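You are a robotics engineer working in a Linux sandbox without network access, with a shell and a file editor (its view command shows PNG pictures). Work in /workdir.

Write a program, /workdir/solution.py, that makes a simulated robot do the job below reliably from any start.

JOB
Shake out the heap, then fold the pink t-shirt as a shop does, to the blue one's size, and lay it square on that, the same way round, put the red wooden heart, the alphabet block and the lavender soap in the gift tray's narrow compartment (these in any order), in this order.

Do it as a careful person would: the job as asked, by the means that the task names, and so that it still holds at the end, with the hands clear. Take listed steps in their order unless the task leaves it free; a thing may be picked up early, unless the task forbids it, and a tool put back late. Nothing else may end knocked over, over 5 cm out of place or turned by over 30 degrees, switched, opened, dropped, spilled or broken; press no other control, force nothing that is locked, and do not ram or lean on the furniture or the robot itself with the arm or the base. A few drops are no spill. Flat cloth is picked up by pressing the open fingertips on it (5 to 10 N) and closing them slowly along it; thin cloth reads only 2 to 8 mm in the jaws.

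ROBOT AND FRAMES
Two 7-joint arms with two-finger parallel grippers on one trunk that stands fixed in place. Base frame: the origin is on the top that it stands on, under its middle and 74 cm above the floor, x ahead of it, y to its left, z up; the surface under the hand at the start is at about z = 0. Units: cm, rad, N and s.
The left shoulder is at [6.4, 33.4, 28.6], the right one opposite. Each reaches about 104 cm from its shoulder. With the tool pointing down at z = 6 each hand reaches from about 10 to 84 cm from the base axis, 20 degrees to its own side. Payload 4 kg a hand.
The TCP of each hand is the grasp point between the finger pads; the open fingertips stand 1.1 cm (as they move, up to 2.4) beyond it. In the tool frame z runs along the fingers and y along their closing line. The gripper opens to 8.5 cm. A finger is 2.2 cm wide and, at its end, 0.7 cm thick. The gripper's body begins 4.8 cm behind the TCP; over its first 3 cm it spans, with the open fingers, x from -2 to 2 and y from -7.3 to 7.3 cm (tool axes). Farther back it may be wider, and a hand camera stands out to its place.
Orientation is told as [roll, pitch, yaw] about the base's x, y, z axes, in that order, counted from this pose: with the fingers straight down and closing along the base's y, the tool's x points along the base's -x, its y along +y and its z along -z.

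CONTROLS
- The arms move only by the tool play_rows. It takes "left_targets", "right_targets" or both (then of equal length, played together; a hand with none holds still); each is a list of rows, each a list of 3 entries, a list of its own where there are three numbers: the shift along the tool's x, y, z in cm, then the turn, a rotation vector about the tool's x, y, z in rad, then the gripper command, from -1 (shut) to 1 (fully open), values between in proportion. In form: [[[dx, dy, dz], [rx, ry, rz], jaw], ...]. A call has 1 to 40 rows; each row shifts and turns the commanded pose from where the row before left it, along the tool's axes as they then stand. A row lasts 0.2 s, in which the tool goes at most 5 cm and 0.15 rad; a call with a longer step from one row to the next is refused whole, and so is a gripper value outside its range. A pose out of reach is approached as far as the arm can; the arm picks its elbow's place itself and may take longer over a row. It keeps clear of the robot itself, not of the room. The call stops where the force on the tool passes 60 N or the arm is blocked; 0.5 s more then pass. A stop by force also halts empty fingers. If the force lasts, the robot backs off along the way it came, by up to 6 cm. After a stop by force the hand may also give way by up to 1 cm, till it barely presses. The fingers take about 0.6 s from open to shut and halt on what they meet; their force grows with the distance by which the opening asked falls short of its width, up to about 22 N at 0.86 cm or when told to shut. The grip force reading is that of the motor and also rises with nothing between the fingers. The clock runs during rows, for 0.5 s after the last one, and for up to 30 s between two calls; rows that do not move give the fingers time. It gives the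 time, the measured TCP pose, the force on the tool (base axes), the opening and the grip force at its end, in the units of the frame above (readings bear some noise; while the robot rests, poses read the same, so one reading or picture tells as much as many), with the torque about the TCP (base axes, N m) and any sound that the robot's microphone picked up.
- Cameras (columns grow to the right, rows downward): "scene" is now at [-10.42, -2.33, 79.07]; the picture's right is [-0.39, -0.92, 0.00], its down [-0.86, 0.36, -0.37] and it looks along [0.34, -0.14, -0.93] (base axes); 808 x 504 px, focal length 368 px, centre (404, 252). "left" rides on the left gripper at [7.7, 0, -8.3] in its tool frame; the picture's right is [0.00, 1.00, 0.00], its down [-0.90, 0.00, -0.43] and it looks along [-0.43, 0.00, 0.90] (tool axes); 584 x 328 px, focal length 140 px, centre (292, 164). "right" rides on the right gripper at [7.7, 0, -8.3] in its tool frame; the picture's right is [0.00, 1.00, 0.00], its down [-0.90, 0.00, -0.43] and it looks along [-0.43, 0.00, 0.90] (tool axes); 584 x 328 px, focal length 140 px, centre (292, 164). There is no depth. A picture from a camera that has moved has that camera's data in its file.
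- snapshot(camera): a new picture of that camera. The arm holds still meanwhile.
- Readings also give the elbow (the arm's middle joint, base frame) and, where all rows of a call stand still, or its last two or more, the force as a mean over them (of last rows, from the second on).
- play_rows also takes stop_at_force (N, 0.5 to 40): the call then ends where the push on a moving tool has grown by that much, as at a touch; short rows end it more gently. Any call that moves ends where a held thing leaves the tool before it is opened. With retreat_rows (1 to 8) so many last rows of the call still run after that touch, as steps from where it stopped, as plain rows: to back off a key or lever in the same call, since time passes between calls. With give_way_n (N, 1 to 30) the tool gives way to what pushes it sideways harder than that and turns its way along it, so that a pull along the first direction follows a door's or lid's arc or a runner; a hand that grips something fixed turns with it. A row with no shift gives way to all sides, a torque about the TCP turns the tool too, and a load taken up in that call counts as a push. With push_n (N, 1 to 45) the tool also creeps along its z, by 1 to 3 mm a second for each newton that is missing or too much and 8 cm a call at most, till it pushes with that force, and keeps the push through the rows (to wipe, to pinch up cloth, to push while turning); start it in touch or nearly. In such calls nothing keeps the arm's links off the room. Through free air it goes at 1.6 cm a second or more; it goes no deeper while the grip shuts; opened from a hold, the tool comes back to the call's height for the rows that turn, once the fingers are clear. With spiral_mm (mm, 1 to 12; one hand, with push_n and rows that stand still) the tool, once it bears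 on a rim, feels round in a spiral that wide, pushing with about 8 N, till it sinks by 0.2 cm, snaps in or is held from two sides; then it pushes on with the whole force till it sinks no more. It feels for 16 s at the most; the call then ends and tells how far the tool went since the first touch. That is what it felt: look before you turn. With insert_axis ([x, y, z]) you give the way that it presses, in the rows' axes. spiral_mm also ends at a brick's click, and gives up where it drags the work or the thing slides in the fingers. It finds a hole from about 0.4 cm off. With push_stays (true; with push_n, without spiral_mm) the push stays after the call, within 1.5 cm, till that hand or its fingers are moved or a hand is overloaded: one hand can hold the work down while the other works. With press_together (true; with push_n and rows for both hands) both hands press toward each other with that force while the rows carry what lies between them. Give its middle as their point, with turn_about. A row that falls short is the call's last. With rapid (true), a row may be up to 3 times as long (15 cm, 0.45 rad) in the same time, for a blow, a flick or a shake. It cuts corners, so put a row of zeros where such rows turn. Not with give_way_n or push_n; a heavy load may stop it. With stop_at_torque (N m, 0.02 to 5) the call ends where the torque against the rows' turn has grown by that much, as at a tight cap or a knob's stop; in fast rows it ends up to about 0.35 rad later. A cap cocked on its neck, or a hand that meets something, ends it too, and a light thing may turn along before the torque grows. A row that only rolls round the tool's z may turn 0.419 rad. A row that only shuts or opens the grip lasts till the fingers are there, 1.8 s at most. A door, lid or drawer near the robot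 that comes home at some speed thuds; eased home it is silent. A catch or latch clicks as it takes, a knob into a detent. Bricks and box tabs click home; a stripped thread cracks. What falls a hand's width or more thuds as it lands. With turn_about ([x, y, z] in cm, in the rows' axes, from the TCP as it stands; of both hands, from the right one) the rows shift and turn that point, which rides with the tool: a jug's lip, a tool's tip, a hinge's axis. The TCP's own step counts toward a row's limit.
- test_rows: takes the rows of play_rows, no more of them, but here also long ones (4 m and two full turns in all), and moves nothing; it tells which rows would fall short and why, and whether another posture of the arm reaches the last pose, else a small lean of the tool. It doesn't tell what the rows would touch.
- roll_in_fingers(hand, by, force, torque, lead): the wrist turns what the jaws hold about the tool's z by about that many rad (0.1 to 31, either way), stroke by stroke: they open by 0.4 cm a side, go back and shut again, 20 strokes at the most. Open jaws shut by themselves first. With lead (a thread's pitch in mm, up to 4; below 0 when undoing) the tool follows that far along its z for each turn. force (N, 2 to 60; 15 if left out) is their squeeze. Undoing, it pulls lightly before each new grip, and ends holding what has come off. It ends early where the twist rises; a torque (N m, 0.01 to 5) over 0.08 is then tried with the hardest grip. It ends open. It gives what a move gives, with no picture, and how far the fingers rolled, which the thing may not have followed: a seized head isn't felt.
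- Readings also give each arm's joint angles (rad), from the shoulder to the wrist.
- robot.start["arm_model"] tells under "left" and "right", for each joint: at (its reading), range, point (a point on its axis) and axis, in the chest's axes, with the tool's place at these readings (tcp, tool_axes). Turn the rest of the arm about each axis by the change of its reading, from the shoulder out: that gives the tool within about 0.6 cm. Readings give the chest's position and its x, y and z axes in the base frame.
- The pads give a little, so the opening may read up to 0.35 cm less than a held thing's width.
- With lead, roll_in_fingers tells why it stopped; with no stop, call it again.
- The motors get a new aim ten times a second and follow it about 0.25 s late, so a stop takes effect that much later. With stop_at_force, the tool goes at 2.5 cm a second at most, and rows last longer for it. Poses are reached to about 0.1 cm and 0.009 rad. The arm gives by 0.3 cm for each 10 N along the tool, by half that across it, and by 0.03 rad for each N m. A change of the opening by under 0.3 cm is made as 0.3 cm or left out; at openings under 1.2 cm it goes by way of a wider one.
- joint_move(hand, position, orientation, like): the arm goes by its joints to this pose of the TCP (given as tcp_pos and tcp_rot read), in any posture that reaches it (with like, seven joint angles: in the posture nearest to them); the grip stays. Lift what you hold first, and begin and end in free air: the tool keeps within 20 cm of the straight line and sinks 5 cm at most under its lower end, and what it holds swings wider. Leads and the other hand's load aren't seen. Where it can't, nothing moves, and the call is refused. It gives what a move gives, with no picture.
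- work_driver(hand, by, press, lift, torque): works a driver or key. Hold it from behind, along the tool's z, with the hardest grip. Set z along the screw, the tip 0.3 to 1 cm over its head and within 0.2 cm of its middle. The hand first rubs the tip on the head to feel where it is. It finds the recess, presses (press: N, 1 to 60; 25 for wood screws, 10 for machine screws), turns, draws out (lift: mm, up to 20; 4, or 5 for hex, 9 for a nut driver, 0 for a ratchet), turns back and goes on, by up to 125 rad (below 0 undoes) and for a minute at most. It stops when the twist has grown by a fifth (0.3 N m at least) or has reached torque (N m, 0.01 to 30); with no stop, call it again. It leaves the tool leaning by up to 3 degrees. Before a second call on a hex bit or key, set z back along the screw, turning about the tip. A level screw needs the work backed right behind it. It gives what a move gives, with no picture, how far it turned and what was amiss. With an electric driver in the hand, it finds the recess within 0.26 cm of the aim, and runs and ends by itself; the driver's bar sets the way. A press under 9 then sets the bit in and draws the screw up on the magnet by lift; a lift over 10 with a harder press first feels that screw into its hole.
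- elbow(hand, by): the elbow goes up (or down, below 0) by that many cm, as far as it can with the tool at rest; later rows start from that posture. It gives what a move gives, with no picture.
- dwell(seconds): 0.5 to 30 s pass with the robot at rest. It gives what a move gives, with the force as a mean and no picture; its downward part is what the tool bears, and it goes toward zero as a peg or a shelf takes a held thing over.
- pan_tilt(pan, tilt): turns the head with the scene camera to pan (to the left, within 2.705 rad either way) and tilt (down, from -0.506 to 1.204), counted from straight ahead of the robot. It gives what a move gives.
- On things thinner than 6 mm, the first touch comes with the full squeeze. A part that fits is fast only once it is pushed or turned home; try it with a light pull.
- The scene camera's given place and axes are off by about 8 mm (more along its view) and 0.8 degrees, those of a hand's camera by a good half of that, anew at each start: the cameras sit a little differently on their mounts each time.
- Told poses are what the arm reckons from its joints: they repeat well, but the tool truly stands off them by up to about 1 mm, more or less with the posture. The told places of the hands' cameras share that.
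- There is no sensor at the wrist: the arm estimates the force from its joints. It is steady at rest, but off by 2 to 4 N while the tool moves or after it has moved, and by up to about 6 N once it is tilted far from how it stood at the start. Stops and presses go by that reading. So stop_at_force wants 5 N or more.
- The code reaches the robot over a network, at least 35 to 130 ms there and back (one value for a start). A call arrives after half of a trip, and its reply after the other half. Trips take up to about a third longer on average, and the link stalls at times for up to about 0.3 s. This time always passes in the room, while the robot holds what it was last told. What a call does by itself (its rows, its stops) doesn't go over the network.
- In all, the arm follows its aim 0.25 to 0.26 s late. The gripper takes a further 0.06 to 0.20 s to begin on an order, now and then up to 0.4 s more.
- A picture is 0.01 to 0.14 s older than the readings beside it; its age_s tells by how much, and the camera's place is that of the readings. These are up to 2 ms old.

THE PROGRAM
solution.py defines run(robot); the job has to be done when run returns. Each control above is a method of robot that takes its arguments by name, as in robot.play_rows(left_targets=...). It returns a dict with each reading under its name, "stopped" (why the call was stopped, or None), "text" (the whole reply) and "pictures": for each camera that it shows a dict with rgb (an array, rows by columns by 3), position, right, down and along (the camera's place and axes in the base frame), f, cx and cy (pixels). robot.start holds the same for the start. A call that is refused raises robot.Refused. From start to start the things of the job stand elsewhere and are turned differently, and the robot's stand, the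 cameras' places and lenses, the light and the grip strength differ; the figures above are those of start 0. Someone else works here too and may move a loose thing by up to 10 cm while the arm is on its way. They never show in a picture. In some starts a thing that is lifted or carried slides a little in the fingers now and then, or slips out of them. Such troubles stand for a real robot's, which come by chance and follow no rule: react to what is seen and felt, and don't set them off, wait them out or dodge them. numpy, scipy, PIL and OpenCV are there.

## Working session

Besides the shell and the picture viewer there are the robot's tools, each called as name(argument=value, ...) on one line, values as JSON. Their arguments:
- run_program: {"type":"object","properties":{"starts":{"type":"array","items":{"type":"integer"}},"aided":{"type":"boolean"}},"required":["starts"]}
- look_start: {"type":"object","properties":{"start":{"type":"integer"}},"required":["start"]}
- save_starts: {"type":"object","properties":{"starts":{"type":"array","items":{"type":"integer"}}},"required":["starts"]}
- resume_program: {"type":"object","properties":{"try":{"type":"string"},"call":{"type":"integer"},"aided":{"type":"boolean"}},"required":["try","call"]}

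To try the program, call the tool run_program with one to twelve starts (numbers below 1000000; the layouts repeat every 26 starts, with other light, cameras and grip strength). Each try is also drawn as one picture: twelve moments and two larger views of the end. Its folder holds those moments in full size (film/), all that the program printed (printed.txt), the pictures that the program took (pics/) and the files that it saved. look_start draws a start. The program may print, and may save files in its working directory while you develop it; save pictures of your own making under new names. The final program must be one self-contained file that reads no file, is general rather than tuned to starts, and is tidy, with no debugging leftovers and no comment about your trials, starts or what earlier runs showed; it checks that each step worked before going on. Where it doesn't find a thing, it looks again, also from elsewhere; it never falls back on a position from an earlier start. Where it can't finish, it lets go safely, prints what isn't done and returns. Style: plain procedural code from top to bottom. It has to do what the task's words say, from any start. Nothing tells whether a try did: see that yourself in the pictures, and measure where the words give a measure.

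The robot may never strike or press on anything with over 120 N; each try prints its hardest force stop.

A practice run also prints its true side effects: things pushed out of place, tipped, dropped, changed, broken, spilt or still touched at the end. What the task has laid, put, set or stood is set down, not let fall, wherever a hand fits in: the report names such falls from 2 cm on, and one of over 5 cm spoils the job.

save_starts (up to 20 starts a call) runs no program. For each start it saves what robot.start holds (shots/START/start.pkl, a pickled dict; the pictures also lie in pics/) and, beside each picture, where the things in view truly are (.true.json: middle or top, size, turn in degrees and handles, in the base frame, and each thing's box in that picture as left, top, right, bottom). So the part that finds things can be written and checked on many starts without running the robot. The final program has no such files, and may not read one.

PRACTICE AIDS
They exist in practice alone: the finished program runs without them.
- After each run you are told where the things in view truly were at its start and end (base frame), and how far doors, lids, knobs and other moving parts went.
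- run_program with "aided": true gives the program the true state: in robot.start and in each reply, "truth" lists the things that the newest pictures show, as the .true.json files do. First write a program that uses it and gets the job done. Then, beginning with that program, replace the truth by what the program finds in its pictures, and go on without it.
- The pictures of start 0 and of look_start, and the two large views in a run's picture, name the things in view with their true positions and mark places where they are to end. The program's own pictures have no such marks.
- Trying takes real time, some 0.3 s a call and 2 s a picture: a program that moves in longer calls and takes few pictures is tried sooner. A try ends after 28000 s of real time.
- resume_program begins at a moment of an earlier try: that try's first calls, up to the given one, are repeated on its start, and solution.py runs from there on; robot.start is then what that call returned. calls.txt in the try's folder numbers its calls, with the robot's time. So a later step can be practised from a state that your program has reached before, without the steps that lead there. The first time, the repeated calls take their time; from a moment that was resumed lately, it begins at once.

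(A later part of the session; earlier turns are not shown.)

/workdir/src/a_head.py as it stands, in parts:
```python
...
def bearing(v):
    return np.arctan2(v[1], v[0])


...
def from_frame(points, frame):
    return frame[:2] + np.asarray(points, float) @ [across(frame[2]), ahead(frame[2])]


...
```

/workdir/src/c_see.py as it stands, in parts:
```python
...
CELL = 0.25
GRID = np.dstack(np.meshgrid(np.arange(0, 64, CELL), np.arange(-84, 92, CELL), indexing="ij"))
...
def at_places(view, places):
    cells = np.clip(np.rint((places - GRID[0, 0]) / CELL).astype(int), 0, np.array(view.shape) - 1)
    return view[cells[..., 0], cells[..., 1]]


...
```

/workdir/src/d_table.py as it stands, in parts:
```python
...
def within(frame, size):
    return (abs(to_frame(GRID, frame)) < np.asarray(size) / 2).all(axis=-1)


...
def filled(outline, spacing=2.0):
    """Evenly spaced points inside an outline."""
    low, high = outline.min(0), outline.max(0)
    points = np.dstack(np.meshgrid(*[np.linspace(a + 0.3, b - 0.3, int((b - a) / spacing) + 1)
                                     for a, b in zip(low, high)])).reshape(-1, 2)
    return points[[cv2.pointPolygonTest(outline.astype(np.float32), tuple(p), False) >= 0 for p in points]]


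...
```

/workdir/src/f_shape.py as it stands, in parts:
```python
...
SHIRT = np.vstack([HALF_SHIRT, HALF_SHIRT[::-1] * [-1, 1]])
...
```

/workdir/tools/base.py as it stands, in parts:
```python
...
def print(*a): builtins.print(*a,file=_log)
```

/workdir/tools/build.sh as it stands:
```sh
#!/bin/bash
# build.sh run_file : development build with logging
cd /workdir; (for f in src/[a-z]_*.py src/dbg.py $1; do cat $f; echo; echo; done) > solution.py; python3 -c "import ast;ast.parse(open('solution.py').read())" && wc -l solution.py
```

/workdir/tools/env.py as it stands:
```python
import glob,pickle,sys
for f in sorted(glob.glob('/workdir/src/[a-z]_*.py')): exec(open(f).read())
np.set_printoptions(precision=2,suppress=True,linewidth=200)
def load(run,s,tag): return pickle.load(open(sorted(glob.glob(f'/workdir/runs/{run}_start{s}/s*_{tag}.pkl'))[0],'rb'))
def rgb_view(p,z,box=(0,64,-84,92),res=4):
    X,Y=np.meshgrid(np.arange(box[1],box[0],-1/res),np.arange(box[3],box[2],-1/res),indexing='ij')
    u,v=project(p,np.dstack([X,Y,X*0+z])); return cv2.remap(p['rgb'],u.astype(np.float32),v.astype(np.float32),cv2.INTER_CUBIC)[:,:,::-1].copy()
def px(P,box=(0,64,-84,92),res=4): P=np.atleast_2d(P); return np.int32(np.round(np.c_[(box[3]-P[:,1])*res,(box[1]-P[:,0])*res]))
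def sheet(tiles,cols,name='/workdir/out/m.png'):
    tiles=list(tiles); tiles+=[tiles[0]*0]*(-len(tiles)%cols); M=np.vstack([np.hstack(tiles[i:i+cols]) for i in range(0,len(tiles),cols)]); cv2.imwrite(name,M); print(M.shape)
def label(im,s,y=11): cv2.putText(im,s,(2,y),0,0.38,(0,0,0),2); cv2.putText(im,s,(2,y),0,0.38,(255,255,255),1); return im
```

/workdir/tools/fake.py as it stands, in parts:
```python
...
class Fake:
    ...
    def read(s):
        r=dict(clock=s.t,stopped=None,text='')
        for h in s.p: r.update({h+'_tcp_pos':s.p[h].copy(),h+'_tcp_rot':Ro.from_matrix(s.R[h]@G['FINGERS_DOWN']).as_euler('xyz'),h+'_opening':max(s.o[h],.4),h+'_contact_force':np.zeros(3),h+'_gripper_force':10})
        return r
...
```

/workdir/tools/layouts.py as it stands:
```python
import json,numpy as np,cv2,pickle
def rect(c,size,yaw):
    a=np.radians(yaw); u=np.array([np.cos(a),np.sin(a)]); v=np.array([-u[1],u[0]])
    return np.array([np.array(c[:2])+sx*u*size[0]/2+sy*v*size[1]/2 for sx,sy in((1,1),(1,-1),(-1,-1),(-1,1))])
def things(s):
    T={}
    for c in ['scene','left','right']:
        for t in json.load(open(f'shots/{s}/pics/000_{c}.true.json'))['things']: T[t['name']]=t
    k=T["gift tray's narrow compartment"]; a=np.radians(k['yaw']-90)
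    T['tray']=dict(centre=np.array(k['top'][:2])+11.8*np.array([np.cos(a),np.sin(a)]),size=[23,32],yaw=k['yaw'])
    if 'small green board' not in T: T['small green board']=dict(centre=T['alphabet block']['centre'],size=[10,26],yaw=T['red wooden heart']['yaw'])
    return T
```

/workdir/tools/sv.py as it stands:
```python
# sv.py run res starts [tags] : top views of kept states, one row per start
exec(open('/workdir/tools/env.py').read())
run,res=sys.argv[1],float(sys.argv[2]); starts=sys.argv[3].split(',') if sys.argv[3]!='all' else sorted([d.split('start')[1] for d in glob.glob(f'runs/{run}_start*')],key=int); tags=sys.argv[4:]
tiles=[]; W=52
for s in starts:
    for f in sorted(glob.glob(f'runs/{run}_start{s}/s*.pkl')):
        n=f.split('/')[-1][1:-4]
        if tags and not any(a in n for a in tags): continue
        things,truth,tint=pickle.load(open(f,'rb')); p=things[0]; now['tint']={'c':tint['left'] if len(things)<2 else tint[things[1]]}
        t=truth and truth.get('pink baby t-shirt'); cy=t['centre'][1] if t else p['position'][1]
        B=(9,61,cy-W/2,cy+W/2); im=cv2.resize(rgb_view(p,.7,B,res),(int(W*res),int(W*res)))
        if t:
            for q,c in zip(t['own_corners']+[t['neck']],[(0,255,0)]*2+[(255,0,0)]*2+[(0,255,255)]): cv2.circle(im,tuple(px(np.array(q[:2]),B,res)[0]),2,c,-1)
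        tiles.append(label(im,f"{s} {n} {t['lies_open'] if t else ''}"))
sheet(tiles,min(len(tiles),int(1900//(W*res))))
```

View /workdir/out/m.png

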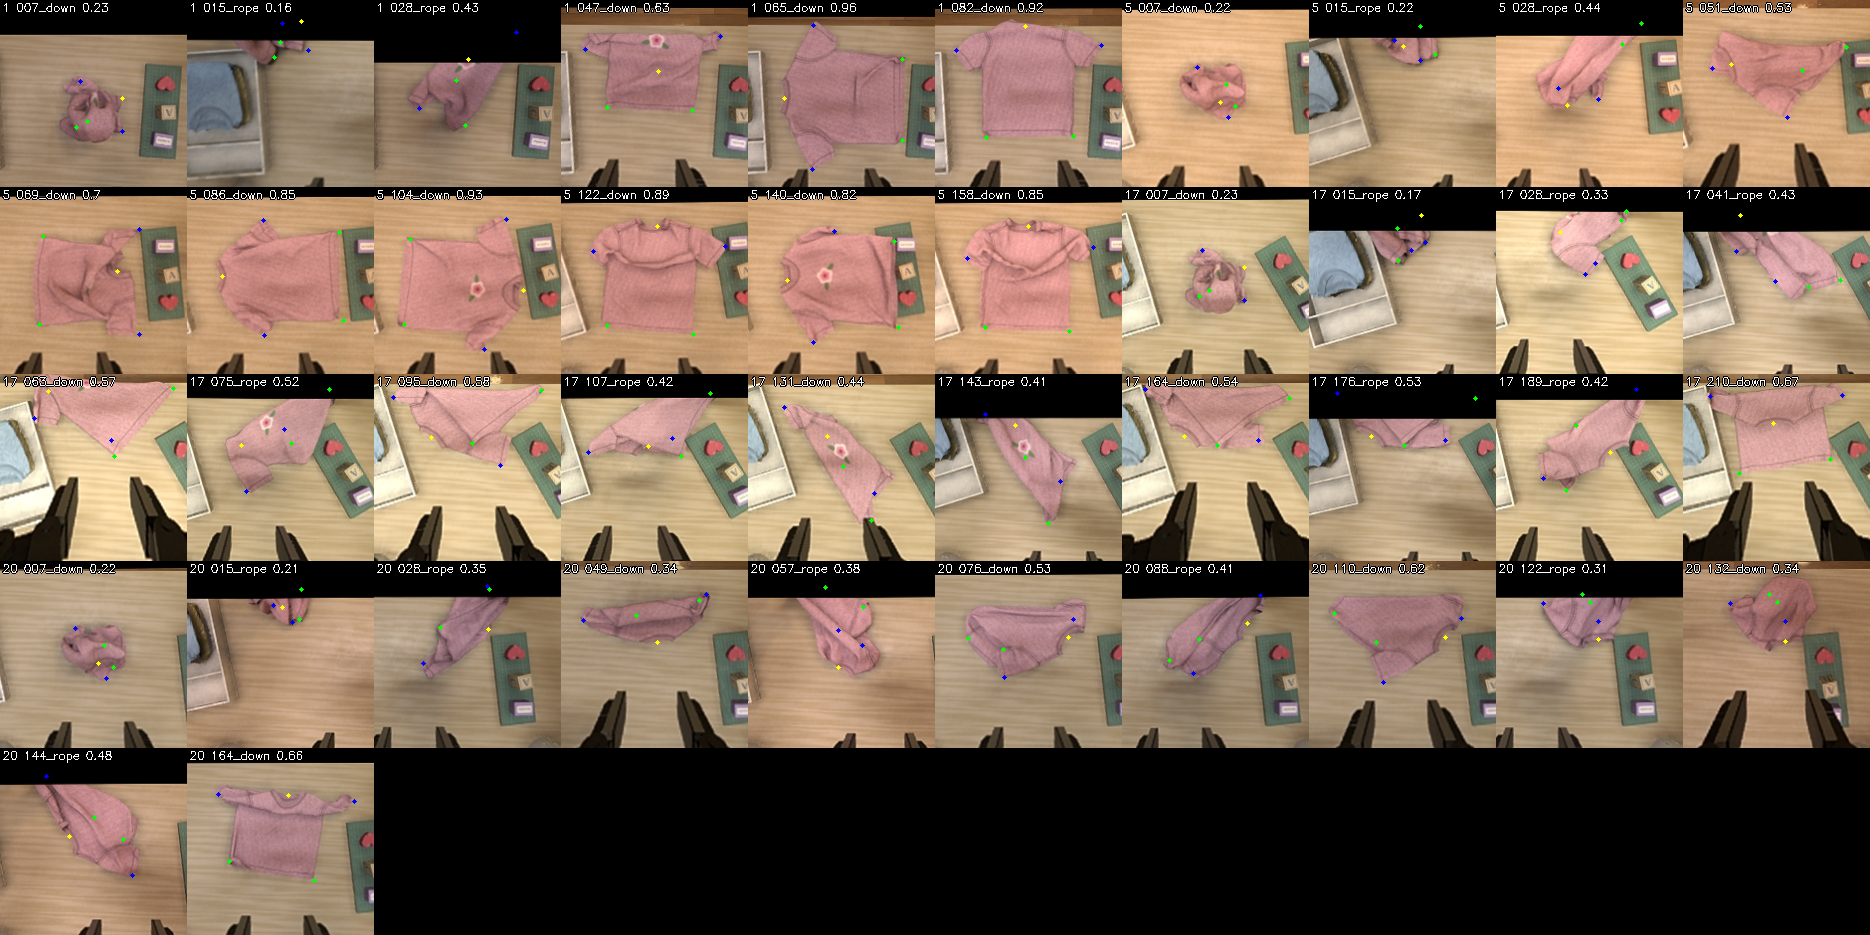

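```bash
cd /workdir
cat > tools/t5.py <<'E'
exec(open('/workdir/tools/env.py').read()); exec(open('/workdir/tools/layouts.py').read())
def frame_of(t): return np.r_[t['centre'][:2],np.radians(t['yaw']-90)]
body=filled(SHIRT,2.5)
for s in range(26):
    T=things(s); tray=within(frame_of(T['tray']),[23,32]); fb=frame_of(T['small green board']); board=within(fb,[26,10][::1]) 
    a=np.radians(T['small green board']['yaw']); it=np.array(T['alphabet block']['centre'][:2]); d=np.array(T['red wooden heart']['centre'][:2])-it
    fb=np.r_[it,bearing(d)]; board=within(fb,[10,26]); items=within(fb,[6,21])
    off=(GRID[...,0]>54.5)|(GRID[...,0]<10)
    room=ndimage.distance_transform_edt(~(tray|board|off))*CELL; cloth=2.5*tray+1*board+4*items+6*off
    out=[]
    for pts in ([(14.3,1.8),(-14.3,1.8),(21.7,22.7),(-21.7,22.7)],[(14.3,1.8),(21.7,22.7)],[(-14.3,1.8),(-21.7,22.7)],[(14.3,1.8),(-14.3,1.8),(18.5,18.5),(-18.5,18.5)]):
        best=(-9,)
        M=np.dstack(np.meshgrid(np.arange(12,34.,.5),np.arange(-30,40.,.5))).reshape(-1,2)
        for h in np.radians(np.arange(-45,46,3)):
            f=np.array([0,0,h]); r=at_places(room,M[:,None]+from_frame(pts,f)).min(1); c=at_places(cloth,M[:,None]+from_frame(body,f)).mean(1)
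            sc=np.minimum(r,4)-8*c-0.3*abs(h); k=sc.argmax()
            if sc[k]>best[0]: best=(sc[k],r[k],c[k],np.degrees(h),*M[k])
        out.append('room %.1f c %.2f h %3d (%2d,%3d)'%best[1:])
    print('%2d'%s,' | '.join(out))
E
python3 tools/t5.py
```

```text
 0 room 3.2 c 0.05 h -36 (20, -3) | room 4.0 c 0.01 h -39 (21,  0) | room 4.0 c 0.02 h -18 (13, -6) | room 3.8 c 0.03 h -45 (22, -1)
 1 room 3.7 c 0.20 h  -3 (25,  5) | room 4.0 c 0.00 h   3 (23,  7) | room 4.2 c 0.00 h   0 (22,  1) | room 2.3 c 0.00 h   9 (23,  3)
 2 room 2.8 c 0.00 h  39 (20, 39) | room 4.2 c 0.00 h   0 (21,-13) | room 4.0 c 0.01 h  -3 (23,-17) | room 3.2 c 0.00 h  45 (22, 39)
 3 room 3.0 c 0.01 h -39 (20, 10) | room 4.0 c 0.00 h   0 (17,  9) | room 4.0 c 0.00 h   0 (16,  1) | room 4.0 c 0.01 h -45 (22, 11)
 4 room 4.0 c 0.01 h  -9 (23,  2) | room 6.1 c 0.00 h   0 (22,  0) | room 4.3 c 0.01 h  -9 (21,  2) | room 4.1 c 0.00 h  21 (19, -1)
 5 room 2.9 c 0.00 h  21 (22,  0) | room 4.0 c 0.00 h   0 (12, 10) | room 4.0 c 0.00 h   0 (12,  2) | room 4.0 c 0.00 h   0 (12,  6)
 6 room 4.0 c 0.00 h  -6 (13, -4) | room 4.0 c 0.00 h   0 (12,  2) | room 4.0 c 0.00 h   0 (12, -7) | room 4.0 c 0.00 h   0 (12, -7)
 7 room 4.0 c 0.00 h   0 (12, -2) | room 4.0 c 0.00 h   0 (12, -2) | room 4.0 c 0.00 h   0 (12,-10) | room 4.0 c 0.00 h   0 (12,-10)
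 8 room 4.0 c 0.00 h   0 (12,-30) | room 4.0 c 0.00 h   0 (12,-30) | room 4.0 c 0.00 h   0 (12,-30) | room 4.0 c 0.00 h   0 (12,-30)
 9 room 4.0 c 0.16 h -12 (15,-30) | room 4.2 c 0.02 h -14 (23, 16) | room 4.8 c 0.10 h -18 (13,-30) | room 3.5 c 0.03 h  45 (25,  0)
10 room 3.9 c 0.19 h -18 (22, -1) | room 5.0 c 0.02 h  -6 (23,  1) | room 3.9 c 0.19 h -18 (22, -1) | room 3.2 c 0.18 h  -9 (23, -4)
11 room 4.0 c 0.00 h   0 (12, -1) | room 4.0 c 0.00 h   0 (12, -1) | room 4.0 c 0.00 h   0 (12,-10) | room 4.0 c 0.00 h   0 (12,-10)
12 room 4.3 c 0.00 h   0 (23,  1) | room 4.3 c 0.00 h   0 (23,  1) | room 7.9 c 0.00 h   0 (23, -2) | room 4.0 c 0.00 h   0 (12,  6)
13 room 2.2 c 0.00 h  45 (21, 39) | room 4.1 c 0.05 h   6 (23,-11) | room 4.2 c 0.00 h  21 (17, 39) | room 2.2 c 0.00 h  45 (21, 39)
14 room 4.1 c 0.00 h   0 (21, 12) | room 11.5 c 0.00 h   0 (19,-30) | room 10.5 c 0.00 h   0 (21,  8) | room 4.0 c 0.00 h   0 (22, 17)
15 room 4.2 c 0.00 h  -3 (13,-30) | room 4.0 c 0.00 h   0 (12,-30) | room 4.7 c 0.00 h  -3 (12,-30) | room 4.0 c 0.00 h   0 (12,-30)
16 room 4.0 c 0.41 h   0 (12,-12) | room 4.0 c 0.00 h -45 (22,-30) | room 4.0 c 0.14 h  42 (22, 39) | room 4.0 c 0.37 h   0 (12,-10)
17 room 3.3 c 0.15 h   0 (22,  2) | room 6.0 c 0.01 h -45 (24,-30) | room 4.1 c 0.11 h -14 (13,  7) | room 1.7 c 0.01 h -14 (13, 10)
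18 room 4.0 c 0.00 h   0 (21, 12) | room 4.0 c 0.00 h   0 (21, 12) | room 10.0 c 0.00 h   0 (22,  4) | room 4.0 c 0.00 h   0 (22,  9)
19 room 2.8 c 0.00 h -39 (20, 12) | room 4.0 c 0.00 h -12 (15, 12) | room 4.6 c 0.00 h  -9 (12,  3) | room 4.0 c 0.00 h -12 (15,  7)
20 room 4.0 c 0.00 h   0 (22, -1) | room 4.0 c 0.00 h   0 (22, -1) | room 9.5 c 0.00 h   0 (22, -5) | room 4.0 c 0.00 h   0 (12,  4)
21 room 3.8 c 0.39 h -29 (19, -6) | room 4.0 c 0.17 h  14 (15, -8) | room 4.2 c 0.02 h  39 (21, 39) | room 1.6 c 0.16 h  27 (16,-17)
22 room 4.0 c 0.00 h   0 (12,-20) | room 4.0 c 0.00 h   0 (12,-20) | room 4.0 c 0.00 h   0 (12,-20) | room 4.0 c 0.00 h   0 (12,-20)
23 room 4.0 c 0.00 h -12 (15, 15) | room 4.0 c 0.00 h   0 (12, 11) | room 4.0 c 0.00 h   0 (12,  3) | room 4.0 c 0.00 h   0 (12,  6)
24 room 4.0 c 0.00 h   0 (21, -3) | room 4.0 c 0.00 h   0 (21, -3) | room 10.0 c 0.00 h   0 (22, -8) | room 4.1 c 0.00 h   6 (23, -2)
25 room 4.0 c 0.00 h   0 (21,  5) | room 4.0 c 0.00 h   0 (21,  5) | room 10.5 c 0.00 h   0 (21,  0) | room 4.0 c 0.00 h   0 (12, 10)
```

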